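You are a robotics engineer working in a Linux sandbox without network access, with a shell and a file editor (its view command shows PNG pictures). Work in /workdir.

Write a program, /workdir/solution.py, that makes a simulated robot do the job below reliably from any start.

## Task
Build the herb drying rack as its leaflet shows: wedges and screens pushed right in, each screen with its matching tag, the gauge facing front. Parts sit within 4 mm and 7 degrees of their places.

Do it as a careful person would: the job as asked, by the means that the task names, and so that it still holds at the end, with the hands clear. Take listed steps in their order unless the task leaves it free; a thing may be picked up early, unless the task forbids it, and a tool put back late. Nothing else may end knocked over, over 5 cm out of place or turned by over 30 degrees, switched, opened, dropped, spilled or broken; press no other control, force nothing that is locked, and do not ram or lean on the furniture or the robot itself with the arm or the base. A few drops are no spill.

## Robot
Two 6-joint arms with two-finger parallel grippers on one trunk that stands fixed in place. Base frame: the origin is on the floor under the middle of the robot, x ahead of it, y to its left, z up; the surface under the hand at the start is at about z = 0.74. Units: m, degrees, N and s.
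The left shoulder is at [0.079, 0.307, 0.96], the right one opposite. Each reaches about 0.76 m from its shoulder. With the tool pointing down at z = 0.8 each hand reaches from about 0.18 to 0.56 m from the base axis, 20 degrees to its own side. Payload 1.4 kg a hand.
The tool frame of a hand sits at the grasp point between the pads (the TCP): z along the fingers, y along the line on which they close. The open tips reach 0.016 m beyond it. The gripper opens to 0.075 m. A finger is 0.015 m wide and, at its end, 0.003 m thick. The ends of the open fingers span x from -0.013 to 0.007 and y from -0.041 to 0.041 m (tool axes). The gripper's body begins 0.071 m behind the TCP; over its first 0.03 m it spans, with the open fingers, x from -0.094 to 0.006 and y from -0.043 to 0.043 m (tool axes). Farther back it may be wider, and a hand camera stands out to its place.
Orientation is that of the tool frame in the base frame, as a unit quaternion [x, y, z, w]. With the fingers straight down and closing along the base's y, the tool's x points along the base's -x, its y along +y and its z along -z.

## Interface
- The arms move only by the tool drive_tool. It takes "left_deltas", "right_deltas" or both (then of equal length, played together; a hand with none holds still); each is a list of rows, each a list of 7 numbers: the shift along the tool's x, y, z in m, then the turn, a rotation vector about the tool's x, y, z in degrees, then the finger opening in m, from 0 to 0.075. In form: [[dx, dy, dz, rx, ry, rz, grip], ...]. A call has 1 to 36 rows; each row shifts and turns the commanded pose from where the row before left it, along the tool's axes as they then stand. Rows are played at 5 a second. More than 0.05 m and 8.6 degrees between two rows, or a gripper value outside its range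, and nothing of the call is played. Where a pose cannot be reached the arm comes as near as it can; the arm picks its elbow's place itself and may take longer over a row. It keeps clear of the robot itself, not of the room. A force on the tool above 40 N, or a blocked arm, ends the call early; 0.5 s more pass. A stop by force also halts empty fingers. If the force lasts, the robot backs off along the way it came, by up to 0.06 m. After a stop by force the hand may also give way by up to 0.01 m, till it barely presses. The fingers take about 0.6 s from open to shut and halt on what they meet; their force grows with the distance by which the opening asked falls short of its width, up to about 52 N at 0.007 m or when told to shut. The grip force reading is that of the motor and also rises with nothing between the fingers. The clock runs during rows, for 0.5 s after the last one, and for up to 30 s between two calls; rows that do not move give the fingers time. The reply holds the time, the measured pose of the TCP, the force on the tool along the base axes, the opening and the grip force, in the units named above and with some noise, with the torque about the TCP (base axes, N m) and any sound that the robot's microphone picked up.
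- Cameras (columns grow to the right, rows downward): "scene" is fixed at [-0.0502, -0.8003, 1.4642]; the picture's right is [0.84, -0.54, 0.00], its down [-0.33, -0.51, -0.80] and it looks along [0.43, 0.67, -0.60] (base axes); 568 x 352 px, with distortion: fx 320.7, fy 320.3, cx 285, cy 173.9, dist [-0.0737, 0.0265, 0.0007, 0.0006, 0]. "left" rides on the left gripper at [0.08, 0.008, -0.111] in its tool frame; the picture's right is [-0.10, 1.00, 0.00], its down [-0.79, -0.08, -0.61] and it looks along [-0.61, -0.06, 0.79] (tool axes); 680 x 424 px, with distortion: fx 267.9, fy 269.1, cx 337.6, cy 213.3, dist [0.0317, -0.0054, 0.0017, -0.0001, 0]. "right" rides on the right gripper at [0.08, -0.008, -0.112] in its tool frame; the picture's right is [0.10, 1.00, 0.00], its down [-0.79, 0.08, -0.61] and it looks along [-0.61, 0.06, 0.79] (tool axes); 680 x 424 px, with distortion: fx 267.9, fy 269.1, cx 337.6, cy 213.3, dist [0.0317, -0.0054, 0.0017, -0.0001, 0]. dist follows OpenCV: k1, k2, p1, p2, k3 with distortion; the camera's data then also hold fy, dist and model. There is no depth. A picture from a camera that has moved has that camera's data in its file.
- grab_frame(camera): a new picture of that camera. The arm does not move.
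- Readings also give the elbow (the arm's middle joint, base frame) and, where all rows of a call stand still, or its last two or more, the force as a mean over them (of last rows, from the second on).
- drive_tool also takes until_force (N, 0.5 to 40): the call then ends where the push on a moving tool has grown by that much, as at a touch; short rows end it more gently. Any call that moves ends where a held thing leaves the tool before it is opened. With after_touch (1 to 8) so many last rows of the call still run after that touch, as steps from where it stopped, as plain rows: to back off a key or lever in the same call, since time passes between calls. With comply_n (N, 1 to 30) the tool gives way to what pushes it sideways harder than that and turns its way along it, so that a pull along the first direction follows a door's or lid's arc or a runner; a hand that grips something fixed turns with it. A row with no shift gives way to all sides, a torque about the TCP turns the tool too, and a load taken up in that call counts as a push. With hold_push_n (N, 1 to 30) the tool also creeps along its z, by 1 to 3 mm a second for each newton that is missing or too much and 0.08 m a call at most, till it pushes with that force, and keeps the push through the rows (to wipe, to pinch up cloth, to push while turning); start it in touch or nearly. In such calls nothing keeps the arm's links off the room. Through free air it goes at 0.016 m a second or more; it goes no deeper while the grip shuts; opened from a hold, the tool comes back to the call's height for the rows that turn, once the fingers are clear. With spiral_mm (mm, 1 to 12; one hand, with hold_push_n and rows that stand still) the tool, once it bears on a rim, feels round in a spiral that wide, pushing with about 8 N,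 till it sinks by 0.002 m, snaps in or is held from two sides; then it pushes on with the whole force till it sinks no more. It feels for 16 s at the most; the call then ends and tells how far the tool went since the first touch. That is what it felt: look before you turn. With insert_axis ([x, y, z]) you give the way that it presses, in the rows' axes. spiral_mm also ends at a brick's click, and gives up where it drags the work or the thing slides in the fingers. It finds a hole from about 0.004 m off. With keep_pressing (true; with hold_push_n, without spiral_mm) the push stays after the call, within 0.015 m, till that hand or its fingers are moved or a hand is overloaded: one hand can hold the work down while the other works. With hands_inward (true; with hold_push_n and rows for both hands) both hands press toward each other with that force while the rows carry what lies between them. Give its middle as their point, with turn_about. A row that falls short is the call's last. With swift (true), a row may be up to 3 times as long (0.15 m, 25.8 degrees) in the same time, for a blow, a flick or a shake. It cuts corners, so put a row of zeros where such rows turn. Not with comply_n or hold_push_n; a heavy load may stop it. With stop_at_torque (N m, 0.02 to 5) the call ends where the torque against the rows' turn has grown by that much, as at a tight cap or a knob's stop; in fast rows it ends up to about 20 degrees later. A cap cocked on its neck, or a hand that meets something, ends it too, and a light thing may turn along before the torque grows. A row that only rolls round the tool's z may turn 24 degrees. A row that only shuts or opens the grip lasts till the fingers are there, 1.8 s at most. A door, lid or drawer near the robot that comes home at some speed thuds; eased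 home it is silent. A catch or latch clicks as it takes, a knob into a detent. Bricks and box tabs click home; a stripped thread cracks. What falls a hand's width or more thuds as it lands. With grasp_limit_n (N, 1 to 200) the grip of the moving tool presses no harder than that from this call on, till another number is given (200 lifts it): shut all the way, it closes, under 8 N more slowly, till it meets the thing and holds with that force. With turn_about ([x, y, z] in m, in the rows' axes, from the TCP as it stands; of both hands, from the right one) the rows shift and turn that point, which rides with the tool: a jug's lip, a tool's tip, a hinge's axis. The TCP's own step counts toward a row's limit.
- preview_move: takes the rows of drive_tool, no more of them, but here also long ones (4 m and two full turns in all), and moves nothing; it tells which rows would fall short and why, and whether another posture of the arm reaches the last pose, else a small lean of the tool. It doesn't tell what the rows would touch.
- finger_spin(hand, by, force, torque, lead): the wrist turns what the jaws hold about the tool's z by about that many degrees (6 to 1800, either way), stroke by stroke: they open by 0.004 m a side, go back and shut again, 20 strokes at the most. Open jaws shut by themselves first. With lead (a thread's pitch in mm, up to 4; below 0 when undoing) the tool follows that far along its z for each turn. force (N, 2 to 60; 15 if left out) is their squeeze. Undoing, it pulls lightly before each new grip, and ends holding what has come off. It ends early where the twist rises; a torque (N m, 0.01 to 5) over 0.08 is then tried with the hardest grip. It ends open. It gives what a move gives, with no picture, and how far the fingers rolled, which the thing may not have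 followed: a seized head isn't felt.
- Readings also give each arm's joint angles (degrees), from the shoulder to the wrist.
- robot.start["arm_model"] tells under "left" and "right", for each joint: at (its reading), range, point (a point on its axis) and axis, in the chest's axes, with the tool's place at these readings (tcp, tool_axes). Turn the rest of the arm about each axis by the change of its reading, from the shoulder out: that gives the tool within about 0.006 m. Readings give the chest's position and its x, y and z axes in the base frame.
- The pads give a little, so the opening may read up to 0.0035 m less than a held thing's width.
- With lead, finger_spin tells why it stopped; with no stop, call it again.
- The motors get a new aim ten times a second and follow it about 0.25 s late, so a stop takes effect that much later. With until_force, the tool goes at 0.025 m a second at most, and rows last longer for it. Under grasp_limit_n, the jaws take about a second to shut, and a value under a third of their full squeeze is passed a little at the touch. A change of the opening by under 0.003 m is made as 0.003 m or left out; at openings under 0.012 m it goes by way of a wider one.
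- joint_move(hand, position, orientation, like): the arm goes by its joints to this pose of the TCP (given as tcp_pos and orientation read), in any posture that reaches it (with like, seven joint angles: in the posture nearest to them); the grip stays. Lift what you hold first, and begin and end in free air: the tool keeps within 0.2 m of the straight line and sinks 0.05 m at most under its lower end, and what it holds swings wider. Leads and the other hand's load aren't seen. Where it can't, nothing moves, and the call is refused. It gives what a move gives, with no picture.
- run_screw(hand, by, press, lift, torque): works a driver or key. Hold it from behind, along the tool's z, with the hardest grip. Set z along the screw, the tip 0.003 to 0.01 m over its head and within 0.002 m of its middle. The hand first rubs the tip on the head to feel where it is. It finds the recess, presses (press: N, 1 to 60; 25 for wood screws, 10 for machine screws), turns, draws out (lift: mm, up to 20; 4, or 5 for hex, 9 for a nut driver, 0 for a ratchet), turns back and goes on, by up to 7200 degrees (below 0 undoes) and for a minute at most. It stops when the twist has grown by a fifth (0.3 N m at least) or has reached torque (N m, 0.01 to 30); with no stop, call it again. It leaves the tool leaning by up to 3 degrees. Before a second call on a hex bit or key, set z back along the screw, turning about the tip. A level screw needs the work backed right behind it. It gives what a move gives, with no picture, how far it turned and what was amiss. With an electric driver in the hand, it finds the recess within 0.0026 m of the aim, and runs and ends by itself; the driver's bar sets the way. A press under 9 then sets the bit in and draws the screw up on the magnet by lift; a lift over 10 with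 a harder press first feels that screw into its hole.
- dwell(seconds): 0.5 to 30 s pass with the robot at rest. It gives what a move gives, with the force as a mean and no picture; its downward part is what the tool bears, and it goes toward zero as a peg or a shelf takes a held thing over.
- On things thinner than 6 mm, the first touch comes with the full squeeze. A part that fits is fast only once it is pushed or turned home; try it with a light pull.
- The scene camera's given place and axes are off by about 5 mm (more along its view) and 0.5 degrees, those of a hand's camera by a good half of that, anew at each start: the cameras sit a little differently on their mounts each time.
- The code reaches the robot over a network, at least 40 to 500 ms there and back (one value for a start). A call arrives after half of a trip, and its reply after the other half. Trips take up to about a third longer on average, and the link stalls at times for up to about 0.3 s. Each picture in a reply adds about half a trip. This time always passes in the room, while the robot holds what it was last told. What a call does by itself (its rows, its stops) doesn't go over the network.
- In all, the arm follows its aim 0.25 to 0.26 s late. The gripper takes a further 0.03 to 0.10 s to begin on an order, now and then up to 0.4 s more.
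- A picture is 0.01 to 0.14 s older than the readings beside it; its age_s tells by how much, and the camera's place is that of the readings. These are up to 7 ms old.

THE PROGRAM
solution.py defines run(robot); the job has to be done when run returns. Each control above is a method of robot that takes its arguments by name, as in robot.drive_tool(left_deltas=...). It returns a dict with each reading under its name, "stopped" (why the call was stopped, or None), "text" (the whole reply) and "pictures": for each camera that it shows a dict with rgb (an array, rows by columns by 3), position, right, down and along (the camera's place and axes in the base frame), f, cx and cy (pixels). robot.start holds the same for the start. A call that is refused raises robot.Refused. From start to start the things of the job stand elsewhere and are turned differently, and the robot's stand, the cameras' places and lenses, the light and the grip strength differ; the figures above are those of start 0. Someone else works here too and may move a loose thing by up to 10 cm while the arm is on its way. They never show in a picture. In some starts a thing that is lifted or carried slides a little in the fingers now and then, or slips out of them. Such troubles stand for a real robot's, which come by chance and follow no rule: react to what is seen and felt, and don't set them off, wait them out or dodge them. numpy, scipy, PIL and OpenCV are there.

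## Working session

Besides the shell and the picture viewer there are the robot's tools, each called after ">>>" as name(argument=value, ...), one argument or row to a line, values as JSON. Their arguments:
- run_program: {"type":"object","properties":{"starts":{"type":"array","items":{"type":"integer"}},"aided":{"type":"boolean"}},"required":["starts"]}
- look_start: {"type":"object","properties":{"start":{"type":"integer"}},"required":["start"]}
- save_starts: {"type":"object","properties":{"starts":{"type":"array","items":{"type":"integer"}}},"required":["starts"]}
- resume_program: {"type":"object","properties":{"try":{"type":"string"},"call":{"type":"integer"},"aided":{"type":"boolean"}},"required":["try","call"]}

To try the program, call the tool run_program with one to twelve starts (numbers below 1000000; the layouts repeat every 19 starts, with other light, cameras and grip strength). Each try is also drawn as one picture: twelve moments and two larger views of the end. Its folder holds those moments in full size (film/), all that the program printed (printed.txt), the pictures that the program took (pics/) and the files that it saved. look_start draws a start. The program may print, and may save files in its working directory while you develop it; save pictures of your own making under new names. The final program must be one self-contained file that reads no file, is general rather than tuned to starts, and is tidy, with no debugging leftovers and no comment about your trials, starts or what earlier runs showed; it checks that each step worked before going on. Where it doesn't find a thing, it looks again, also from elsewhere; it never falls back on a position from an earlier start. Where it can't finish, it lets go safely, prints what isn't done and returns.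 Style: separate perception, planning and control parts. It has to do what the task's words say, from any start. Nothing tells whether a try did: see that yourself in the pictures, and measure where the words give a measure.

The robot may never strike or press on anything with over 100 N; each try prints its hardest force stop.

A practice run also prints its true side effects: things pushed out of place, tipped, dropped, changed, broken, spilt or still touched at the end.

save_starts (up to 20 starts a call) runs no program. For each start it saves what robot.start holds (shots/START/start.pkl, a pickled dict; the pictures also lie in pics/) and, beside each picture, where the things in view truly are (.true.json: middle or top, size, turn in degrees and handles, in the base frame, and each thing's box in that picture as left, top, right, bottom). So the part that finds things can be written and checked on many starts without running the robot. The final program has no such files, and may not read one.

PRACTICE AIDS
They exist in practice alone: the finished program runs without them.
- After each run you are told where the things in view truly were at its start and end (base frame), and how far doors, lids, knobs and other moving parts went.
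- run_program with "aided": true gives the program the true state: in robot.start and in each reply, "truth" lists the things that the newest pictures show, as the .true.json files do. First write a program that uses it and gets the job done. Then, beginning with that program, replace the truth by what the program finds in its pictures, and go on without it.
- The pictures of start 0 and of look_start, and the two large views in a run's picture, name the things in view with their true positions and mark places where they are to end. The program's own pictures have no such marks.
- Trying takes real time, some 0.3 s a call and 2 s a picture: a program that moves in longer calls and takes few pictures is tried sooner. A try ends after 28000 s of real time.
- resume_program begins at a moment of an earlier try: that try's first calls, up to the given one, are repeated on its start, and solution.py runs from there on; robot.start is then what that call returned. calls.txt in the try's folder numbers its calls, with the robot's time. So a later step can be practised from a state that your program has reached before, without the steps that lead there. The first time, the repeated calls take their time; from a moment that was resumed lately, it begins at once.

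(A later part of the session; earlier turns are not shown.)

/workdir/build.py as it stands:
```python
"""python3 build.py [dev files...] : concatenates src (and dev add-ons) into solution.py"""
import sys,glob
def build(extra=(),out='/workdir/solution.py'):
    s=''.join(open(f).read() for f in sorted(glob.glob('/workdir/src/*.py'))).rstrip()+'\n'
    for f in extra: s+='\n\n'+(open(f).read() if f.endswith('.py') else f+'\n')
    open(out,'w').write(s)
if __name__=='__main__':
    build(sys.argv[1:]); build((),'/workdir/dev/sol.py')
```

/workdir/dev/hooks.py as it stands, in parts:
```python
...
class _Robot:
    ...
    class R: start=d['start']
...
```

```bash
cd /workdir; python3 build.py; python3 dev/lint.py; wc -l solution.py; sed -n 1,30p solution.py; grep -n -i "open(\|pickle\|truth\|debug\|trial\|start [0-9]\|todo\|imwrite\|print(" solution.py; awk '{ if (length($0)>m) m=length($0) } END {print m}' solution.py; cp solution.py dev/plain_v3.py; rm -rf dev/src_v3; cp -r src dev/src_v3; diff dev/plain_v2.py solution.py
```

```text
unused ['run']
attrs {'equations', 'stop', 'vertices', 'start', 'joint_move', 'dwell', 'Refused', 'drive_tool', 'CELL', 'grab_frame'}
lines 3453 longest 142
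3453 solution.py
"""Builds the herb drying rack with a two-armed robot.

The file has these parts, each using only those before it:

  Geometry     poses, boxes and lines of sight
  Parts        the shapes of the kit, how each part can be held, and where it belongs
  Arms         kinematics, bulk and the ways in which a light arm differs from its readings
  Perception   one estimate of the arms' errors and all poses, fitted to edges in the pictures
  Planning     clearances, paths, camera views, grips and regrips
  Control      moving the arms and fingers, and pushing
  Task         the steps of the leaflet, each checked before the next

All poses are kept in the frame of the work board: its origin is the middle of the board's top,
x points away from the robot, y to the robot's left and z up.
"""

import itertools
from collections import defaultdict
from contextlib import suppress
from dataclasses import dataclass, replace
from functools import cache, cached_property, partial

import cv2
import numpy as np
from scipy.spatial import ConvexHull
from scipy.spatial.transform import Rotation


# ==================================================================================================
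# Geometry.  Poses are 4 x 4 matrices, lengths are in metres, angles in radians.  A twist is a small
1197:        trials = (picks[0] + best[:, :1]) / 2 + rng.uniform(0.3, 1.1, picks.shape[1:3] + (1,)) * (picks[1] - picks[2])
1198:        groups = np.concatenate([best, trials], 1)
3407:                print(f"Setback: {setback}")
3453:    print("Not done, or not seen to be right: " + ", ".join(undone) if undone else "The rack is built.")
142
803c803
<     there, and lost_at where it was last if it has gone missing."""
---
>     there, and lost_at where it was last if it has gone missing.  It is supposed while its pose is only a guess."""
807c807,811
<         self.kind, self.grip, self.seat, self.lost_at = kind, None, None, None
---
>         self.kind, self.grip, self.seat, self.lost_at, self.supposed = kind, None, None, None, False
> 
>     def lost_over(self, pose):
>         """Whether it went missing at, or straight above, a pose."""
>         return self.lost_at is not None and length((place_of(pose, self.shape.centre) - self.lost_at)[:2]) < 40 * MM
1210a1215
> MOST_MISMATCHES = 8
1321a1327
>         self.mismatches = 0             # pictures in a row that don't show what they should
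1353a1360,1364
>     @property
>     def out_of_place(self):
>         """Whether the whole work seems to be elsewhere, so that it isn't safe to go on."""
>         return self.mismatches >= MOST_MISMATCHES
> 
1591a1603
>         self.mismatches = 0 if picture.matched else self.mismatches + (Fit.joined(picture.fits.values()).extent > LARGE_EXTENT)
1733c1745,1746
<             result.append((pose, view_scores(shape, pose[None], pictures, 2)[0] + 0.1, IN_HOLDER))
---
>             head_start = 0.35 if large and part.lost_over(pose) else 0.1
>             result.append((pose, view_scores(shape, pose[None], pictures, 2)[0] + head_start, IN_HOLDER))
1787c1800,1801
< STAND_MARGIN = 26 * MM      # which the robot keeps by itself with all but its cameras
---
> STAND_MARGIN = 26 * MM      # which the robot keeps by itself; its cameras keep none, and its fingers less
> FINGER_STAND_MARGIN = 20 * MM
1856c1870
<     for part in (part for part in world.parts if not part.known and part.lost_at is not None):
---
>     for part in (part for part in world.parts if part.supposed or not part.known):
1858,1860c1872,1873
<         for pose in [*HOLDER_POSES.get(part.name, ()), *seats]:
<             if length(place_of(pose, part.shape.centre) - part.lost_at) < AMPLE:
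<                 yield pose, part.shape.boxes
---
>         for pose in filter(part.lost_over, [*HOLDER_POSES.get(part.name, ()), *seats]):
>             yield pose, part.shape.boxes
1898c1911,1912
<         margins = STAND_MARGIN * ~np.isin(np.arange(len(radii)), on_camera)
---
>         margins = np.full(len(radii), STAND_MARGIN)
>         margins[:2 * len(FINGER_POINTS)], margins[on_camera] = FINGER_STAND_MARGIN, 0.0
2238a2253,2260
> def lift_needed(world, part):
>     """How far a held part has to rise to be clear of a holder or seat that it still stands in."""
>     heights = np.arange(-4 * MM, part.kind.depth + LIFT, 2 * MM)
>     points = transform(shifted(part.pose, heights[:, None] * Z), part.shape.probes)
>     touching = Space(world, part.parent).solids.clearance(points, np.zeros(points.shape[1])) < 2 * MM
>     return heights[touching.argmin()] + 2 * HOVER if touching[0] and not part.kind.slides else 0.0
> 
> 
2365c2387
< def plan_transfer(world, part, seat):
---
> def plan_transfer(world, part, seat, most_moves=3):
2379c2401
<     return chains.best(3, direct.cost if direct else CLASH_COST) or direct
---
>     return chains.best(most_moves, direct.cost if direct else CLASH_COST) or direct
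2408c2430,2431
<     to free air; those first that leave it with the most room."""
---
>     to free air; those first that leave it with the most room.  None takes it towards the table's edge,
>     which may be just in front of the board."""
2421a2445
>     free &= (shifts[:, 0] > 0) | (points[:, 0].min() + shifts[:, 0] > AMPLE - world.board.shape.bounds[0, 3])
2827a2852,2853
>         if self.world.out_of_place:
>             raise Setback("the pictures no longer show the work where it was")
2880c2906
<             part.known = True
---
>             part.known = part.supposed = True
2884c2910
<                 part.known = False
---
>                 part.known = part.supposed = False
3010a3037,3041
>     def lift_clear(self, part):
>         arm, height = part.parent, lift_needed(self.world, part)
>         if height:
>             self.rig.settle(arm, shifted(arm.pose, height * Z), FINGERTIPS, 4 * MM)
> 
3209a3241
> CHAIN_LENGTHS = (3,) * 5 + (4,) * 8     # allowed in one random search for a plan after another
3244c3276,3279
<         plans = [(part, plan_transfer(self.world, part, seat)) for part in loose]
---
>         for most_moves in CHAIN_LENGTHS:
>             plans = [(part, plan_transfer(self.world, part, seat, most_moves)) for part in loose]
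>             if any(transfer for _, transfer in plans):
>                 break
3313a3349
>         self.handler.lift_clear(part)
3381c3417
<             self.persist(self.next_move, lambda: all(seat.done for seat in steps)
---
>             self.persist(self.next_move, lambda: all(seat.done for seat in steps) or self.world.out_of_place
```

>>> run_program(
  starts=[312,313,314,315,316,317,318,319,320,321,322,323],
)

```text
start 312: the program ran to its end; ended at 1639 s after 780 calls; force stops 0; side effects: none; picture: runs/062_start312/film.png
truly, at the start (base frame, m): side frame middle [0.604, 0.313, 0.872], turned -95.0 degrees; side frame middle [0.599, 0.262, 0.872], turned 85.0 degrees; top bar middle [0.498, -0.401, 0.76], turned -5.0 degrees; wedge key middle [0.303, -0.446, 0.764], turned 130.0 degrees; wedge key middle [0.633, -0.442, 0.747], turned -90.0 degrees; humidity gauge middle [0.526, -0.514, 0.771], turned -101.0 degrees; nettle screen middle [0.382, -0.265, 0.76], turned -95.0 degrees; nettle tag middle [0.395, 0.276, 0.771], turned -95.0 degrees; calendula screen middle [0.579, 0.129, 0.76], turned -95.0 degrees; calendula tag middle [0.401, 0.337, 0.771], turned -95.0 degrees; lavender screen middle [0.42, 0.144, 0.76], turned -95.0 degrees; lavender tag middle [0.465, 0.269, 0.771], turned -95.0 degrees; chamomile screen middle [0.542, -0.279, 0.76], turned -95.0 degrees; chamomile tag middle [0.47, 0.331, 0.771], turned -95.0 degrees; teal work board middle [0.479, -0.068, 0.757], turned -95.0 degrees; rack base middle [0.553, -0.075, 0.765], turned -95.0 degrees
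truly, at the end (base frame, m): side frame middle [0.56, -0.005, 0.876], turned -95.0 degrees; side frame middle [0.547, -0.145, 0.876], turned 85.0 degrees; top bar middle [0.553, -0.075, 0.964], turned 85.0 degrees; wedge key middle [0.547, -0.147, 0.985], turned 84.0 degrees; wedge key middle [0.561, -0.003, 0.985], turned -95.0 degrees; humidity gauge middle [0.553, -0.075, 0.99], turned -97.0 degrees; nettle screen middle [0.536, -0.072, 0.808], turned -96.0 degrees; nettle tag middle [0.492, -0.023, 0.819], turned -96.0 degrees; calendula screen middle [0.536, -0.074, 0.846], turned -95.0 degrees; calendula tag middle [0.493, -0.026, 0.857], turned -95.0 degrees; lavender screen middle [0.537, -0.074, 0.884], turned -95.0 degrees; lavender tag middle [0.493, -0.026, 0.895], turned -95.0 degrees; chamomile screen middle [0.537, -0.072, 0.922], turned -96.0 degrees; chamomile tag middle [0.493, -0.023, 0.933], turned -94.0 degrees; teal work board middle [0.479, -0.068, 0.757], turned -95.0 degrees; rack base middle [0.553, -0.075, 0.765], turned -95.0 degrees
The rack is built.

start 313: the program ran to its end; ended at 1553 s after 752 calls; force stops 0; side effects: none; picture: runs/062_start313/film.png
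truly, at the start (base frame, m): side frame middle [0.612, 0.331, 0.872], turned -96.0 degrees; side frame middle [0.607, 0.28, 0.872], turned 84.0 degrees; top bar middle [0.497, -0.381, 0.76], turned -6.0 degrees; wedge key middle [0.373, -0.429, 0.764], turned -172.0 degrees; wedge key middle [0.317, -0.476, 0.759], turned 94.0 degrees; humidity gauge middle [0.512, -0.474, 0.783], turned -112.0 degrees; nettle screen middle [0.383, -0.244, 0.76], turned -96.0 degrees; nettle tag middle [0.402, 0.296, 0.771], turned -96.0 degrees; calendula screen middle [0.585, 0.147, 0.76], turned -96.0 degrees; calendula tag middle [0.409, 0.358, 0.771], turned -96.0 degrees; lavender screen middle [0.426, 0.164, 0.76], turned -96.0 degrees; lavender tag middle [0.472, 0.289, 0.771], turned -96.0 degrees; chamomile screen middle [0.542, -0.26, 0.76], turned -96.0 degrees; chamomile tag middle [0.478, 0.351, 0.771], turned -96.0 degrees; teal work board middle [0.481, -0.048, 0.757], turned -96.0 degrees; rack base middle [0.556, -0.056, 0.765], turned -96.0 degrees
truly, at the end (base frame, m): side frame middle [0.564, 0.014, 0.876], turned -96.0 degrees; side frame middle [0.549, -0.125, 0.876], turned 84.0 degrees; top bar middle [0.556, -0.056, 0.964], turned 84.0 degrees; wedge key middle [0.564, 0.015, 0.985], turned -96.0 degrees; wedge key middle [0.548, -0.127, 0.985], turned 84.0 degrees; humidity gauge middle [0.556, -0.056, 0.99], turned -95.0 degrees; nettle screen middle [0.539, -0.054, 0.808], turned -96.0 degrees; nettle tag middle [0.496, -0.005, 0.819], turned -97.0 degrees; calendula screen middle [0.539, -0.053, 0.846], turned -96.0 degrees; calendula tag middle [0.496, -0.005, 0.857], turned -95.0 degrees; lavender screen middle [0.539, -0.053, 0.884],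 turned -96.0 degrees; lavender tag middle [0.496, -0.005, 0.895], turned -96.0 degrees; chamomile screen middle [0.54, -0.053, 0.922], turned -96.0 degrees; chamomile tag middle [0.497, -0.004, 0.933], turned -96.0 degrees; plantain salve tin middle [0.341, -0.667, 0.749], turned -96.0 degrees; wrapped soap middle [0.497, -0.714, 0.749], turned -12.0 degrees
The rack is built.

start 314: the program ran to its end; ended at 1894 s after 861 calls; force stops 0; side effects: none; picture: runs/062_start314/film.png
truly, at the start (base frame, m): side frame middle [0.48, 0.442, 0.872], turned -88.0 degrees; side frame middle [0.482, 0.39, 0.872], turned 92.0 degrees; top bar middle [0.467, -0.28, 0.76], turned 2.0 degrees; wedge key middle [0.297, -0.383, 0.764], turned 163.0 degrees; wedge key middle [0.533, -0.34, 0.764], turned -96.0 degrees; humidity gauge middle [0.5, -0.344, 0.788], turned -88.0 degrees; nettle screen middle [0.335, -0.16, 0.76], turned -88.0 degrees; nettle tag middle [0.277, 0.378, 0.771], turned -88.0 degrees; calendula screen middle [0.479, 0.256, 0.76], turned -88.0 degrees; calendula tag middle [0.275, 0.44, 0.771], turned -88.0 degrees; lavender screen middle [0.319, 0.25, 0.76], turned -88.0 degrees; lavender tag middle [0.347, 0.38, 0.771], turned -88.0 degrees; chamomile screen middle [0.511, -0.142, 0.76], turned 91.0 degrees; chamomile tag middle [0.345, 0.442, 0.771], turned -88.0 degrees; teal work board middle [0.405, 0.048, 0.757], turned -88.0 degrees; plantain salve tin middle [0.354, -0.585, 0.749], turned -88.0 degrees
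truly, at the end (base frame, m): side frame middle [0.478, 0.121, 0.876], turned -88.0 degrees; side frame middle [0.483, -0.019, 0.876], turned 92.0 degrees; top bar middle [0.481, 0.051, 0.964], turned 92.0 degrees; wedge key middle [0.483, -0.021, 0.985], turned 93.0 degrees; wedge key middle [0.477, 0.123, 0.985], turned -88.0 degrees; humidity gauge middle [0.481, 0.051, 0.99], turned -88.0 degrees; nettle screen middle [0.463, 0.051, 0.808], turned -88.0 degrees; nettle tag middle [0.413, 0.093, 0.819], turned -88.0 degrees; calendula screen middle [0.463, 0.052, 0.846], turned -88.0 degrees; calendula tag middle [0.413, 0.095, 0.857], turned -88.0 degrees; lavender screen middle [0.462, 0.049, 0.884], turned -88.0 degrees; lavender tag middle [0.413, 0.092, 0.895], turned -89.0 degrees; chamomile screen middle [0.463, 0.049, 0.922], turned -88.0 degrees; chamomile tag middle [0.414, 0.091, 0.933], turned -88.0 degrees; teal work board middle [0.405, 0.048, 0.757], turned -88.0 degrees; rack base middle [0.48, 0.051, 0.765], turned -88.0 degrees
Setback: the wedge isn't where it was
Setback: the lavender screen isn't where it was
Setback: the lavender screen isn't where it was
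The rack is built.

start 315: the program ran to its end; ended at 1672 s after 808 calls; force stops 0; side effects: none; picture: runs/062_start315/film.png
truly, at the start (base frame, m): side frame middle [0.519, 0.322, 0.872], turned -87.0 degrees; side frame middle [0.522, 0.27, 0.872], turned 93.0 degrees; top bar middle [0.521, -0.4, 0.76], turned 3.0 degrees; wedge key middle [0.349, -0.086, 0.764], turned 144.0 degrees; wedge key middle [0.483, -0.516, 0.747], turned -176.0 degrees; humidity gauge middle [0.56, -0.496, 0.783], turned -62.0 degrees; nettle screen middle [0.386, -0.283, 0.76], turned -87.0 degrees; nettle tag middle [0.318, 0.253, 0.771], turned -87.0 degrees; calendula screen middle [0.539, 0.149, 0.76], turned -74.0 degrees; calendula tag middle [0.314, 0.315, 0.771], turned -87.0 degrees; lavender screen middle [0.362, 0.126, 0.76], turned -87.0 degrees; lavender tag middle [0.387, 0.257, 0.771], turned -87.0 degrees; chamomile screen middle [0.546, -0.273, 0.76], turned -87.0 degrees; chamomile tag middle [0.384, 0.319, 0.771], turned -87.0 degrees; teal work board middle [0.452, -0.074, 0.757], turned -87.0 degrees; plantain salve tin middle [0.414, -0.707, 0.749], turned -87.0 degrees
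truly, at the end (base frame, m): side frame middle [0.523, 0.001, 0.876], turned -87.0 degrees; side frame middle [0.532, -0.139, 0.876], turned 93.0 degrees; top bar middle [0.527, -0.069, 0.964], turned -87.0 degrees; wedge key middle [0.532, -0.141, 0.985], turned 93.0 degrees; wedge key middle [0.523, 0.003, 0.985], turned -87.0 degrees; humidity gauge middle [0.527, -0.069, 0.99], turned -87.0 degrees; nettle screen middle [0.509, -0.072, 0.808], turned -86.0 degrees; nettle tag middle [0.459, -0.031, 0.819], turned -86.0 degrees; calendula screen middle [0.51, -0.071, 0.846], turned -87.0 degrees; calendula tag middle [0.46, -0.03, 0.857], turned -86.0 degrees; lavender screen middle [0.51, -0.071, 0.884], turned -87.0 degrees; lavender tag middle [0.459, -0.03, 0.895], turned -88.0 degrees; chamomile screen middle [0.511, -0.072, 0.922], turned -87.0 degrees; chamomile tag middle [0.459, -0.031, 0.933], turned -87.0 degrees; teal work board middle [0.452, -0.074, 0.757], turned -87.0 degrees; rack base middle [0.527, -0.069, 0.765], turned -87.0 degrees
Setback: the calendula tag has shifted in the fingers
The rack is built.

start 316: the program ran to its end; ended at 1909 s after 894 calls; force stops 0; side effects: none; picture: runs/062_start316/film.png
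truly, at the start (base frame, m): side frame middle [0.508, 0.254, 0.872], turned -95.0 degrees; side frame middle [0.503, 0.203, 0.872], turned 85.0 degrees; top bar middle [0.4, -0.459, 0.76], turned -5.0 degrees; wedge key middle [0.198, -0.453, 0.764], turned 81.0 degrees; wedge key middle [0.229, -0.548, 0.764], turned 84.0 degrees; humidity gauge middle [0.423, -0.527, 0.788], turned -95.0 degrees; nettle screen middle [0.284, -0.323, 0.76], turned -95.0 degrees; nettle tag middle [0.299, 0.217, 0.771], turned -95.0 degrees; calendula screen middle [0.483, 0.07, 0.76], turned -95.0 degrees; calendula tag middle [0.304, 0.279, 0.771], turned -95.0 degrees; lavender screen middle [0.323, 0.085, 0.76], turned -95.0 degrees; lavender tag middle [0.368, 0.211, 0.771], turned -95.0 degrees; chamomile screen middle [0.444, -0.338, 0.76], turned -95.0 degrees; chamomile tag middle [0.374, 0.272, 0.771], turned -95.0 degrees; teal work board middle [0.381, -0.126, 0.757], turned -95.0 degrees; rack base middle [0.456, -0.133, 0.765], turned -95.0 degrees
truly, at the end (base frame, m): side frame middle [0.463, -0.064, 0.876], turned -95.0 degrees; side frame middle [0.45, -0.203, 0.876], turned 85.0 degrees; top bar middle [0.456, -0.134, 0.964], turned 85.0 degrees; wedge key middle [0.464, -0.061, 0.985], turned -95.0 degrees; wedge key middle [0.449, -0.205, 0.985], turned 85.0 degrees; humidity gauge middle [0.456, -0.134, 0.99], turned -96.0 degrees; nettle screen middle [0.439, -0.132, 0.808], turned -95.0 degrees; calendula screen middle [0.439, -0.133, 0.846], turned -96.0 degrees; lavender screen middle [0.439, -0.132, 0.884], turned -96.0 degrees; lavender tag middle [0.395, -0.084, 0.895], turned -95.0 degrees; chamomile screen middle [0.439, -0.131, 0.922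], turned -96.0 degrees; chamomile tag middle [0.396, -0.082, 0.933], turned -95.0 degrees; plantain salve tin middle [0.247, -0.747, 0.749], turned -95.0 degrees; rack base middle [0.456, -0.133, 0.765], turned -95.0 degrees; teal work board middle [0.381, -0.126, 0.757], turned -95.0 degrees; wrapped soap middle [0.403, -0.792, 0.749], turned -11.0 degrees
Setback: the nettle tag isn't where it was
Setback: the chamomile tag has shifted in the fingers
The rack is built.

start 317: the program ran to its end; ended at 1627 s after 787 calls; force stops 0; side effects: none; picture: runs/062_start317/film.png
truly, at the start (base frame, m): side frame middle [0.59, 0.248, 0.872], turned -94.0 degrees; side frame middle [0.586, 0.196, 0.872], turned 86.0 degrees; top bar middle [0.41, -0.529, 0.76], turned -103.0 degrees; wedge key middle [0.314, -0.44, 0.764], turned -100.0 degrees; wedge key middle [0.522, -0.458, 0.764], turned -75.0 degrees; humidity gauge middle [0.525, -0.535, 0.788], turned -94.0 degrees; nettle screen middle [0.381, -0.335, 0.76], turned -94.0 degrees; nettle tag middle [0.381, 0.206, 0.771], turned -94.0 degrees; calendula screen middle [0.569, 0.063, 0.76], turned -94.0 degrees; calendula tag middle [0.386, 0.267, 0.771], turned -94.0 degrees; lavender screen middle [0.409, 0.074, 0.76], turned -94.0 degrees; lavender tag middle [0.451, 0.201, 0.771], turned -94.0 degrees; chamomile screen middle [0.54, -0.346, 0.76], turned -94.0 degrees; chamomile tag middle [0.456, 0.262, 0.771], turned -94.0 degrees; teal work board middle [0.473, -0.136, 0.757], turned -94.0 degrees; rack base middle [0.547, -0.141, 0.765], turned -94.0 degrees
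truly, at the end (base frame, m): side frame middle [0.553, -0.071, 0.876], turned -94.0 degrees; side frame middle [0.543, -0.211, 0.876], turned 86.0 degrees; top bar middle [0.548, -0.141, 0.964], turned 86.0 degrees; wedge key middle [0.544, -0.214, 0.984], turned 86.0 degrees; wedge key middle [0.553, -0.068, 0.985], turned -94.0 degrees; humidity gauge middle [0.548, -0.141, 0.99], turned -93.0 degrees; nettle screen middle [0.53, -0.141, 0.808], turned -94.0 degrees; nettle tag middle [0.486, -0.093, 0.819], turned -95.0 degrees; calendula screen middle [0.53, -0.14, 0.846], turned -94.0 degrees; calendula tag middle [0.486, -0.092, 0.857], turned -94.0 degrees; lavender screen middle [0.531, -0.139, 0.884], turned -94.0 degrees; lavender tag middle [0.486, -0.093, 0.895], turned -96.0 degrees; chamomile screen middle [0.531, -0.14, 0.922], turned -94.0 degrees; chamomile tag middle [0.486, -0.093, 0.933], turned -94.0 degrees; teal work board middle [0.473, -0.136, 0.757], turned -94.0 degrees; rack base middle [0.548, -0.141, 0.765], turned -94.0 degrees
Setback: the lavender tag has shifted in the fingers
The rack is built.

start 318: the program ran to its end; ended at 2247 s after 1064 calls; force stops 0; side effects: none; picture: runs/062_start318/film.png
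truly, at the start (base frame, m): side frame middle [0.527, 0.462, 0.872], turned -89.0 degrees; side frame middle [0.528, 0.41, 0.872], turned 91.0 degrees; top bar middle [0.407, -0.357, 0.76], turned 97.0 degrees; wedge key middle [0.522, -0.249, 0.764], turned 97.0 degrees; wedge key middle [0.483, -0.349, 0.764], turned -152.0 degrees; humidity gauge middle [0.532, -0.324, 0.788], turned -89.0 degrees; nettle screen middle [0.371, -0.137, 0.76], turned -89.0 degrees; nettle tag middle [0.323, 0.401, 0.771], turned -89.0 degrees; calendula screen middle [0.523, 0.276, 0.76], turned -89.0 degrees; calendula tag middle [0.322, 0.463, 0.771], turned -89.0 degrees; lavender screen middle [0.363, 0.273, 0.76], turned -89.0 degrees; lavender tag middle [0.393, 0.402, 0.771], turned -89.0 degrees; chamomile screen middle [0.531, -0.134, 0.76], turned -89.0 degrees; chamomile tag middle [0.392, 0.464, 0.771], turned -89.0 degrees; plantain salve tin middle [0.382, -0.563, 0.749], turned -89.0 degrees; teal work board middle [0.445, 0.069, 0.757], turned -89.0 degrees
truly, at the end (base frame, m): side frame middle [0.519, 0.141, 0.876], turned -89.0 degrees; side frame middle [0.522, 0.001, 0.876], turned 91.0 degrees; top bar middle [0.52, 0.07, 0.964], turned -89.0 degrees; wedge key middle [0.521, -0.001, 0.985], turned 91.0 degrees; wedge key middle [0.518, 0.142, 0.985], turned -89.0 degrees; humidity gauge middle [0.52, 0.071, 0.99], turned -88.0 degrees; nettle screen middle [0.503, 0.07, 0.808], turned -89.0 degrees; calendula screen middle [0.503, 0.07, 0.846], turned -89.0 degrees; lavender screen middle [0.503, 0.072, 0.884], turned -89.0 degrees; chamomile screen middle [0.503, 0.069, 0.922], turned -89.0 degrees; chamomile tag middle [0.454, 0.112, 0.933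], turned -90.0 degrees; plantain salve tin middle [0.382, -0.563, 0.749], turned -89.0 degrees; wrapped soap middle [0.542, -0.59, 0.749], turned -5.0 degrees; teal work board middle [0.445, 0.069, 0.757], turned -89.0 degrees; rack base middle [0.52, 0.071, 0.765], turned -89.0 degrees
Setback: there is no free way for the left arm
Setback: there is no free way for the left arm
Setback: the wedge isn't where it was
Setback: the calendula screen isn't where it was
Setback: the left arm was stopped: out of reach
Setback: the left arm was stopped: out of reach
The rack is built.

start 319: the program ran to its end; ended at 1597 s after 743 calls; force stops 0; side effects: none; picture: runs/062_start319/film.png
truly, at the start (base frame, m): side frame middle [0.494, 0.367, 0.872], turned -90.0 degrees; side frame middle [0.493, 0.315, 0.872], turned 90.0 degrees; top bar middle [0.357, -0.456, 0.76], turned -83.0 degrees; wedge key middle [0.198, -0.336, 0.747], turned 74.0 degrees; wedge key middle [0.264, -0.427, 0.764], turned 171.0 degrees; humidity gauge middle [0.48, -0.419, 0.788], turned -90.0 degrees; nettle screen middle [0.323, -0.228, 0.76], turned -90.0 degrees; nettle tag middle [0.288, 0.311, 0.771], turned -90.0 degrees; calendula screen middle [0.485, 0.181, 0.76], turned -90.0 degrees; calendula tag middle [0.289, 0.373, 0.771], turned -90.0 degrees; lavender screen middle [0.325, 0.182, 0.76], turned -90.0 degrees; lavender tag middle [0.358, 0.311, 0.771], turned -90.0 degrees; chamomile screen middle [0.483, -0.229, 0.76], turned -90.0 degrees; chamomile tag middle [0.359, 0.373, 0.771], turned -90.0 degrees; teal work board middle [0.402, -0.024, 0.757], turned -90.0 degrees; plantain salve tin middle [0.324, -0.654, 0.749], turned -90.0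 degrees
truly, at the end (base frame, m): side frame middle [0.478, 0.046, 0.876], turned -90.0 degrees; side frame middle [0.477, -0.094, 0.876], turned 90.0 degrees; top bar middle [0.478, -0.024, 0.964], turned 90.0 degrees; wedge key middle [0.478, 0.048, 0.985], turned -91.0 degrees; wedge key middle [0.477, -0.096, 0.985], turned 90.0 degrees; humidity gauge middle [0.478, -0.024, 0.99], turned -88.0 degrees; nettle screen middle [0.46, -0.026, 0.808], turned -90.0 degrees; nettle tag middle [0.412, 0.018, 0.819], turned -90.0 degrees; calendula screen middle [0.46, -0.025, 0.846], turned -90.0 degrees; calendula tag middle [0.412, 0.019, 0.857], turned -91.0 degrees; lavender screen middle [0.46, -0.023, 0.884], turned -90.0 degrees; lavender tag middle [0.412, 0.021, 0.895], turned -90.0 degrees; chamomile screen middle [0.46, -0.024, 0.922], turned -90.0 degrees; chamomile tag middle [0.412, 0.02, 0.933], turned -90.0 degrees; teal work board middle [0.402, -0.024, 0.757], turned -90.0 degrees; rack base middle [0.477, -0.024, 0.765], turned -90.0 degrees
The rack is built.

start 320: the program ran to its end; ended at 1937 s after 820 calls; force stops 0; side effects: none; picture: runs/062_start320/film.png
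truly, at the start (base frame, m): side frame middle [0.448, 0.349, 0.872], turned -84.0 degrees; side frame middle [0.453, 0.297, 0.872], turned 96.0 degrees; top bar middle [0.483, -0.372, 0.76], turned 6.0 degrees; wedge key middle [0.454, -0.453, 0.764], turned 48.0 degrees; wedge key middle [0.405, -0.438, 0.764], turned 126.0 degrees; humidity gauge middle [0.519, -0.434, 0.788], turned -84.0 degrees; nettle screen middle [0.332, -0.267, 0.76], turned -179.0 degrees; nettle tag middle [0.25, 0.271, 0.771], turned -84.0 degrees; calendula screen middle [0.459, 0.163, 0.76], turned -84.0 degrees; calendula tag middle [0.243, 0.333, 0.771], turned -84.0 degrees; lavender screen middle [0.3, 0.147, 0.76], turned -84.0 degrees; lavender tag middle [0.319, 0.278, 0.771], turned -84.0 degrees; chamomile screen middle [0.507, -0.235, 0.76], turned 1.0 degrees; chamomile tag middle [0.313, 0.34, 0.771], turned -84.0 degrees; teal work board middle [0.399, -0.049, 0.757], turned -84.0 degrees; rack base middle [0.473, -0.041, 0.765], turned -84.0 degrees
truly, at the end (base frame, m): side frame middle [0.467, 0.028, 0.876], turned -84.0 degrees; side frame middle [0.481, -0.111, 0.876], turned 96.0 degrees; top bar middle [0.473, -0.041, 0.964], turned 96.0 degrees; wedge key middle [0.482, -0.113, 0.985], turned 96.0 degrees; wedge key middle [0.466, 0.03, 0.985], turned -84.0 degrees; humidity gauge middle [0.473, -0.041, 0.99], turned -85.0 degrees; nettle screen middle [0.457, -0.044, 0.808], turned -84.0 degrees; calendula screen middle [0.456, -0.043, 0.846], turned -84.0 degrees; calendula tag middle [0.404, -0.004, 0.857], turned -83.0 degrees; lavender screen middle [0.456, -0.044, 0.884], turned -85.0 degrees; lavender tag middle [0.405, -0.005, 0.895], turned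 -85.0 degrees; chamomile screen middle [0.456, -0.043, 0.922], turned -84.0 degrees; chamomile tag middle [0.404, -0.003, 0.933], turned -84.0 degrees; teal work board middle [0.399, -0.049, 0.757], turned -84.0 degrees; rack base middle [0.473, -0.041, 0.765], turned -84.0 degrees; herb drying rack leaflet middle [0.719, -0.128, 0.873], turned -77.0 degrees
Setback: the nettle tag isn't where it was
Setback: the nettle tag isn't where it was
Setback: the nettle tag isn't where it was
Setback: the nettle tag isn't where it was
Setback: the nettle tag has shifted in the fingers
Setback: the chamomile tag isn't where it was
The rack is built.

start 321: the program ran to its end; ended at 2071 s after 951 calls; force stops 0; side effects: none; picture: runs/062_start321/film.png
truly, at the start (base frame, m): side frame middle [0.618, 0.338, 0.872], turned -97.0 degrees; side frame middle [0.612, 0.287, 0.872], turned 83.0 degrees; top bar middle [0.496, -0.373, 0.76], turned -7.0 degrees; wedge key middle [0.451, -0.437, 0.764], turned -66.0 degrees; wedge key middle [0.592, -0.456, 0.764], turned -161.0 degrees; humidity gauge middle [0.52, -0.474, 0.783], turned -147.0 degrees; nettle screen middle [0.383, -0.235, 0.76], turned -97.0 degrees; nettle tag middle [0.408, 0.305, 0.771], turned -97.0 degrees; calendula screen middle [0.607, 0.161, 0.76], turned -12.0 degrees; calendula tag middle [0.415, 0.367, 0.771], turned -97.0 degrees; lavender screen middle [0.408, 0.144, 0.76], turned -168.0 degrees; lavender tag middle [0.477, 0.297, 0.771], turned -97.0 degrees; chamomile screen middle [0.542, -0.253, 0.76], turned -97.0 degrees; chamomile tag middle [0.485, 0.359, 0.771], turned -97.0 degrees; teal work board middle [0.484, -0.04, 0.757], turned -97.0 degrees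; rack base middle [0.559, -0.048, 0.765], turned -97.0 degrees
truly, at the end (base frame, m): side frame middle [0.567, 0.021, 0.876], turned -97.0 degrees; side frame middle [0.551, -0.118, 0.876], turned 84.0 degrees; top bar middle [0.56, -0.048, 0.964], turned 83.0 degrees; wedge key middle [0.568, 0.023, 0.984], turned -98.0 degrees; wedge key middle [0.551, -0.119, 0.985], turned 84.0 degrees; humidity gauge middle [0.559, -0.048, 0.99], turned -97.0 degrees; nettle screen middle [0.542, -0.046, 0.808], turned -96.0 degrees; nettle tag middle [0.499, 0.003, 0.819], turned -96.0 degrees; calendula screen middle [0.542, -0.046, 0.846], turned -97.0 degrees; calendula tag middle [0.499, 0.003, 0.857], turned -96.0 degrees; lavender screen middle [0.542, -0.047, 0.884], turned -97.0 degrees; lavender tag middle [0.498, 0.002, 0.895], turned -97.0 degrees; chamomile screen middle [0.542, -0.045, 0.922], turned -97.0 degrees; chamomile tag middle [0.5, 0.005, 0.933], turned -95.0 degrees; teal work board middle [0.484, -0.04, 0.757], turned -97.0 degrees; rack base middle [0.559, -0.048, 0.765], turned -97.0 degrees
Setback: the right hand doesn't get to its place
Setback: the wedge isn't where it was
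The rack is built.

start 322: the program ran to its end; ended at 1834 s after 731 calls; force stops 0; side effects: none; picture: runs/062_start322/film.png
truly, at the start (base frame, m): side frame middle [0.542, 0.38, 0.872], turned -96.0 degrees; side frame middle [0.536, 0.329, 0.872], turned 84.0 degrees; top bar middle [0.432, -0.333, 0.76], turned -6.0 degrees; wedge key middle [0.29, -0.062, 0.764], turned 56.0 degrees; wedge key middle [0.248, -0.352, 0.764], turned 122.0 degrees; humidity gauge middle [0.455, -0.401, 0.788], turned -96.0 degrees; nettle screen middle [0.317, -0.196, 0.76], turned -96.0 degrees; nettle tag middle [0.332, 0.344, 0.771], turned -96.0 degrees; calendula screen middle [0.516, 0.196, 0.76], turned -96.0 degrees; calendula tag middle [0.338, 0.405, 0.771], turned -96.0 degrees; lavender screen middle [0.356, 0.212, 0.76], turned -96.0 degrees; lavender tag middle [0.402, 0.337, 0.771], turned -96.0 degrees; chamomile screen middle [0.476, -0.212, 0.76], turned -96.0 degrees; chamomile tag middle [0.408, 0.399, 0.771], turned -96.0 degrees; teal work board middle [0.414, 0.0, 0.757], turned -96.0 degrees; rack base middle [0.489, -0.007, 0.765], turned -96.0 degrees
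truly, at the end (base frame, m): side frame middle [0.496, 0.063, 0.876], turned -96.0 degrees; side frame middle [0.483, -0.077, 0.876], turned 84.0 degrees; top bar middle [0.489, -0.007, 0.964], turned 84.0 degrees; wedge key middle [0.482, -0.079, 0.985], turned 84.0 degrees; wedge key middle [0.496, 0.064, 0.985], turned -97.0 degrees; humidity gauge middle [0.489, -0.007, 0.99], turned -94.0 degrees; nettle screen middle [0.471, -0.005, 0.808], turned -95.0 degrees; nettle tag middle [0.428, 0.044, 0.819], turned -95.0 degrees; calendula screen middle [0.472, -0.006, 0.846], turned -96.0 degrees; calendula tag middle [0.429, 0.043, 0.857], turned -96.0 degrees; lavender screen middle [0.471, -0.007, 0.884], turned -96.0 degrees; lavender tag middle [0.428, 0.042, 0.895], turned -96.0 degrees; chamomile screen middle [0.472, -0.005, 0.922], turned -96.0 degrees; chamomile tag middle [0.428, 0.044, 0.933], turned -95.0 degrees; teal work board middle [0.414, 0.0, 0.757], turned -96.0 degrees; rack base middle [0.489, -0.007, 0.765], turned -96.0 degrees
The rack is built.

start 323: the program ran to its end; ended at 1759 s after 759 calls; force stops 0; side effects: none; picture: runs/062_start323/film.png
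truly, at the start (base frame, m): side frame middle [0.575, 0.26, 0.872], turned -95.0 degrees; side frame middle [0.57, 0.208, 0.872], turned 85.0 degrees; top bar middle [0.474, -0.455, 0.76], turned -5.0 degrees; wedge key middle [0.4, -0.573, 0.752], turned 117.0 degrees; wedge key middle [0.257, -0.479, 0.764], turned 27.0 degrees; humidity gauge middle [0.498, -0.523, 0.788], turned -95.0 degrees; nettle screen middle [0.357, -0.32, 0.76], turned -95.0 degrees; nettle tag middle [0.366, 0.22, 0.771], turned -95.0 degrees; calendula screen middle [0.551, 0.075, 0.76], turned -95.0 degrees; calendula tag middle [0.371, 0.282, 0.771], turned -95.0 degrees; lavender screen middle [0.392, 0.089, 0.76], turned -95.0 degrees; lavender tag middle [0.435, 0.214, 0.771], turned -95.0 degrees; chamomile screen middle [0.516, -0.334, 0.76], turned -95.0 degrees; chamomile tag middle [0.441, 0.276, 0.771], turned -95.0 degrees; teal work board middle [0.452, -0.122, 0.757], turned -95.0 degrees; rack base middle [0.527, -0.129, 0.765], turned -95.0 degrees
truly, at the end (base frame, m): side frame middle [0.533, -0.059, 0.876], turned -95.0 degrees; side frame middle [0.521, -0.199, 0.876], turned 85.0 degrees; top bar middle [0.527, -0.128, 0.964], turned 85.0 degrees; wedge key middle [0.534, -0.057, 0.985], turned -94.0 degrees; wedge key middle [0.522, -0.2, 0.985], turned 85.0 degrees; humidity gauge middle [0.528, -0.128, 0.99], turned -94.0 degrees; nettle screen middle [0.51, -0.128, 0.808], turned -95.0 degrees; calendula screen middle [0.51, -0.127, 0.846], turned -95.0 degrees; lavender screen middle [0.51, -0.126, 0.884], turned -95.0 degrees; lavender tag middle [0.466, -0.079, 0.895], turned -95.0 degrees; chamomile screen middle [0.51, -0.129, 0.922], turned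 -95.0 degrees; chamomile tag middle [0.465, -0.081, 0.933], turned -95.0 degrees; rack base middle [0.527, -0.129, 0.765], turned -95.0 degrees; teal work board middle [0.452, -0.122, 0.757], turned -95.0 degrees
The rack is built.
```

```bash
cd /workdir; ls runs/062_start316 runs/062_start316/film; cat dev/mp.py; for s in 316 318 320 323; do ls runs/062_start$s/pics/*.png | sed 's/.*\///' | sort -n | tail -14 | tr '\n' ' '; echo; done; grep -rl "truly, at the end" runs/062_start316 | head
```

```text
runs/062_start316:
calls.txt
film
film.png
pics
printed.txt
solution.py

runs/062_start316/film:
00_0s.png
01_61s.png
02_118s.png
03_170s.png
04_282s.png
05_447s.png
06_679s.png
07_885s.png
08_1102s.png
09_1297s.png
10_1612s.png
11_1909s.png
"""mp.py cols scale RUN_start n n ... : plain pictures -> v/a.png"""
import sys,cv2,glob,numpy as np
cols,sc=int(sys.argv[1]),float(sys.argv[2]); ims=[]
for n in sys.argv[4:]:
    f=glob.glob('/workdir/runs/%s/pics/%03d_*.png'%(sys.argv[3].replace('_','_start'),int(n)))[0]
    im=cv2.resize(cv2.imread(f),None,fx=sc,fy=sc,interpolation=cv2.INTER_AREA); cv2.putText(im,f.split('/')[-1][:-4],(4,16),0,.5,(0,255,255),1); ims.append(im)
while len(ims)%cols: ims.append(ims[0]*0)
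cv2.imwrite('/workdir/v/a.png',np.vstack([np.hstack(ims[i:i+cols]) for i in range(0,len(ims),cols)]))
930_left.png 932_right.png 934_left.png 936_left.png 938_left.png 940_left.png 942_left.png 944_left.png 946_left.png 948_left.png 950_right.png 953_left.png 955_right.png 957_right.png 
1101_right.png 1103_right.png 1105_right.png 1107_right.png 1110_right.png 1112_right.png 1114_right.png 1116_right.png 1118_right.png 1120_right.png 1123_left.png 1125_right.png 1127_left.png 1129_left.png 
854_right.png 856_right.png 858_left.png 860_left.png 862_right.png 864_left.png 867_left.png 869_right.png 871_left.png 873_right.png 875_left.png 877_left.png 879_right.png 881_right.png 
794_right.png 796_left.png 798_right.png 800_left.png 802_left.png 804_left.png 807_left.png 809_left.png 811_left.png 813_left.png 815_left.png 817_left.png 819_left.png 821_right.png 
```

```bash
cd /workdir; cat > dev/m062.py <<'E'
import numpy as np
# end poses as reported: base; left frame, right frame, bar, wedges (left, right), gauge, then screen/tag pairs (None = out of view)
D={
312:[(553,-75,-95),(560,-5,-95),(547,-145,85),(553,-75,85),(561,-3,-95),(547,-147,84),(553,-75,-97),(536,-72,-96),(492,-23,-96),(536,-74,-95),(493,-26,-95),(537,-74,-95),(493,-26,-95),(537,-72,-96),(493,-23,-94)],
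313:[(556,-56,-96),(564,14,-96),(549,-125,84),(556,-56,84),(564,15,-96),(548,-127,84),(556,-56,-95),(539,-54,-96),(496,-5,-97),(539,-53,-96),(496,-5,-95),(539,-53,-96),(496,-5,-96),(540,-53,-96),(497,-4,-96)],
314:[(480,51,-88),(478,121,-88),(483,-19,92),(481,51,92),(477,123,-88),(483,-21,93),(481,51,-88),(463,51,-88),(413,93,-88),(463,52,-88),(413,95,-88),(462,49,-88),(413,92,-89),(463,49,-88),(414,91,-88)],
315:[(527,-69,-87),(523,1,-87),(532,-139,93),(527,-69,-87),(523,3,-87),(532,-141,93),(527,-69,-87),(509,-72,-86),(459,-31,-86),(510,-71,-87),(460,-30,-86),(510,-71,-87),(459,-30,-88),(511,-72,-87),(459,-31,-87)],
316:[(456,-133,-95),(463,-64,-95),(450,-203,85),(456,-134,85),(464,-61,-95),(449,-205,85),(456,-134,-96),(439,-132,-95),None,(439,-133,-96),None,(439,-132,-96),(395,-84,-95),(439,-131,-96),(396,-82,-95)],
317:[(548,-141,-94),(553,-71,-94),(543,-211,86),(548,-141,86),(553,-68,-94),(544,-214,86),(548,-141,-93),(530,-141,-94),(486,-93,-95),(530,-140,-94),(486,-92,-94),(531,-139,-94),(486,-93,-96),(531,-140,-94),(486,-93,-94)],
318:[(520,71,-89),(519,141,-89),(522,1,91),(520,70,-89),(518,142,-89),(521,-1,91),(520,71,-88),(503,70,-89),None,(503,70,-89),None,(503,72,-89),None,(503,69,-89),(454,112,-90)],
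319:[(477,-24,-90),(478,46,-90),(477,-94,90),(478,-24,90),(478,48,-91),(477,-96,90),(478,-24,-88),(460,-26,-90),(412,18,-90),(460,-25,-90),(412,19,-91),(460,-23,-90),(412,21,-90),(460,-24,-90),(412,20,-90)],
320:[(473,-41,-84),(467,28,-84),(481,-111,96),(473,-41,96),(466,30,-84),(482,-113,96),(473,-41,-85),(457,-44,-84),None,(456,-43,-84),(404,-4,-83),(456,-44,-85),(405,-5,-85),(456,-43,-84),(404,-3,-84)],
321:[(559,-48,-97),(567,21,-97),(551,-118,84),(560,-48,83),(568,23,-98),(551,-119,84),(559,-48,-97),(542,-46,-96),(499,3,-96),(542,-46,-97),(499,3,-96),(542,-47,-97),(498,2,-97),(542,-45,-97),(500,5,-95)],
322:[(489,-7,-96),(496,63,-96),(483,-77,84),(489,-7,84),(496,64,-97),(482,-79,84),(489,-7,-94),(471,-5,-95),(428,44,-95),(472,-6,-96),(429,43,-96),(471,-7,-96),(428,42,-96),(472,-5,-96),(428,44,-95)],
323:[(527,-129,-95),(533,-59,-95),(521,-199,85),(527,-128,85),(534,-57,-94),(522,-200,85),(528,-128,-94),(510,-128,-95),None,(510,-127,-95),None,(510,-126,-95),(466,-79,-95),(510,-129,-95),(465,-81,-95)]}
N=[('lf',0,70),('rf',0,-70),('bar',0,0),('lw',0,72),('rw',0,-72),('gauge',0,0)]+[(h+k,x,y) for h in 'nclh' for k,x,y in (('S',-16,0),('T',-64.7,44))]
for s,(b,*ps) in D.items():
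    a=np.radians(b[2]+90); R=np.array([[np.cos(a),-np.sin(a)],[np.sin(a),np.cos(a)]])
    e=[(np.linalg.norm(R.T@(np.array(p[:2])-b[:2])-n[1:]),abs((p[2]-b[2]+90)%180-90),n[0],(R.T@(np.array(p[:2])-b[:2])-n[1:]).round(1)) for p,n in zip(ps,N) if p]
    w=max(e,key=lambda x:x[0]); print(s,'worst %.1f mm'%w[0],w[2],w[3],'worst angle',max(x[1] for x in e),'unseen',[n[0] for p,n in zip(ps,N) if not p])
E
python3 dev/m062.py
python3 - <<'E'
import cv2,glob,numpy as np
for s in (316,318,320,323):
    fs=sorted(glob.glob('/workdir/runs/062_start%d/pics/*.png'%s),key=lambda f:int(f.split('/')[-1].split('_')[0]))[-9:]
    ims=[]
    for f in fs:
        im=cv2.resize(cv2.imread(f),None,fx=.7,fy=.7,interpolation=cv2.INTER_AREA); cv2.putText(im,'%d '%s+f.split('/')[-1][:-4],(4,16),0,.5,(0,255,255),1); ims.append(im)
    cv2.imwrite('/workdir/v/end_%d.png'%s,np.vstack([np.hstack(ims[i:i+3]) for i in (0,3,6)]))
E
```

```text
312 worst 2.6 mm hT [0.4 2.6] worst angle 2 unseen []
313 worst 1.7 mm cS [-1.2  1.2] worst angle 1 unseen []
314 worst 2.5 mm lS [-2.1 -1.4] worst angle 1 unseen []
315 worst 3.0 mm nS [-2.1 -2.1] worst angle 1 unseen []
316 worst 1.8 mm cS [-0.9 -1.5] worst angle 1 unseen ['nT', 'cT']
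317 worst 2.3 mm nS [-2.  -1.3] worst angle 2 unseen []
318 worst 2.0 mm hS [-1.  -1.7] worst angle 1 unseen ['nT', 'cT', 'lT']
319 worst 2.2 mm nS [-1. -2.] worst angle 2 unseen []
320 worst 1.7 mm lS [-1.2 -1.2] worst angle 1 unseen ['nT']
321 worst 2.7 mm lT [-1.9 -1.8] worst angle 2 unseen []
322 worst 2.7 mm lS [-1.9 -1.9] worst angle 2 unseen []
323 worst 2.0 mm hT [-1.2 -1.6] worst angle 1 unseen ['nT', 'cT']
```

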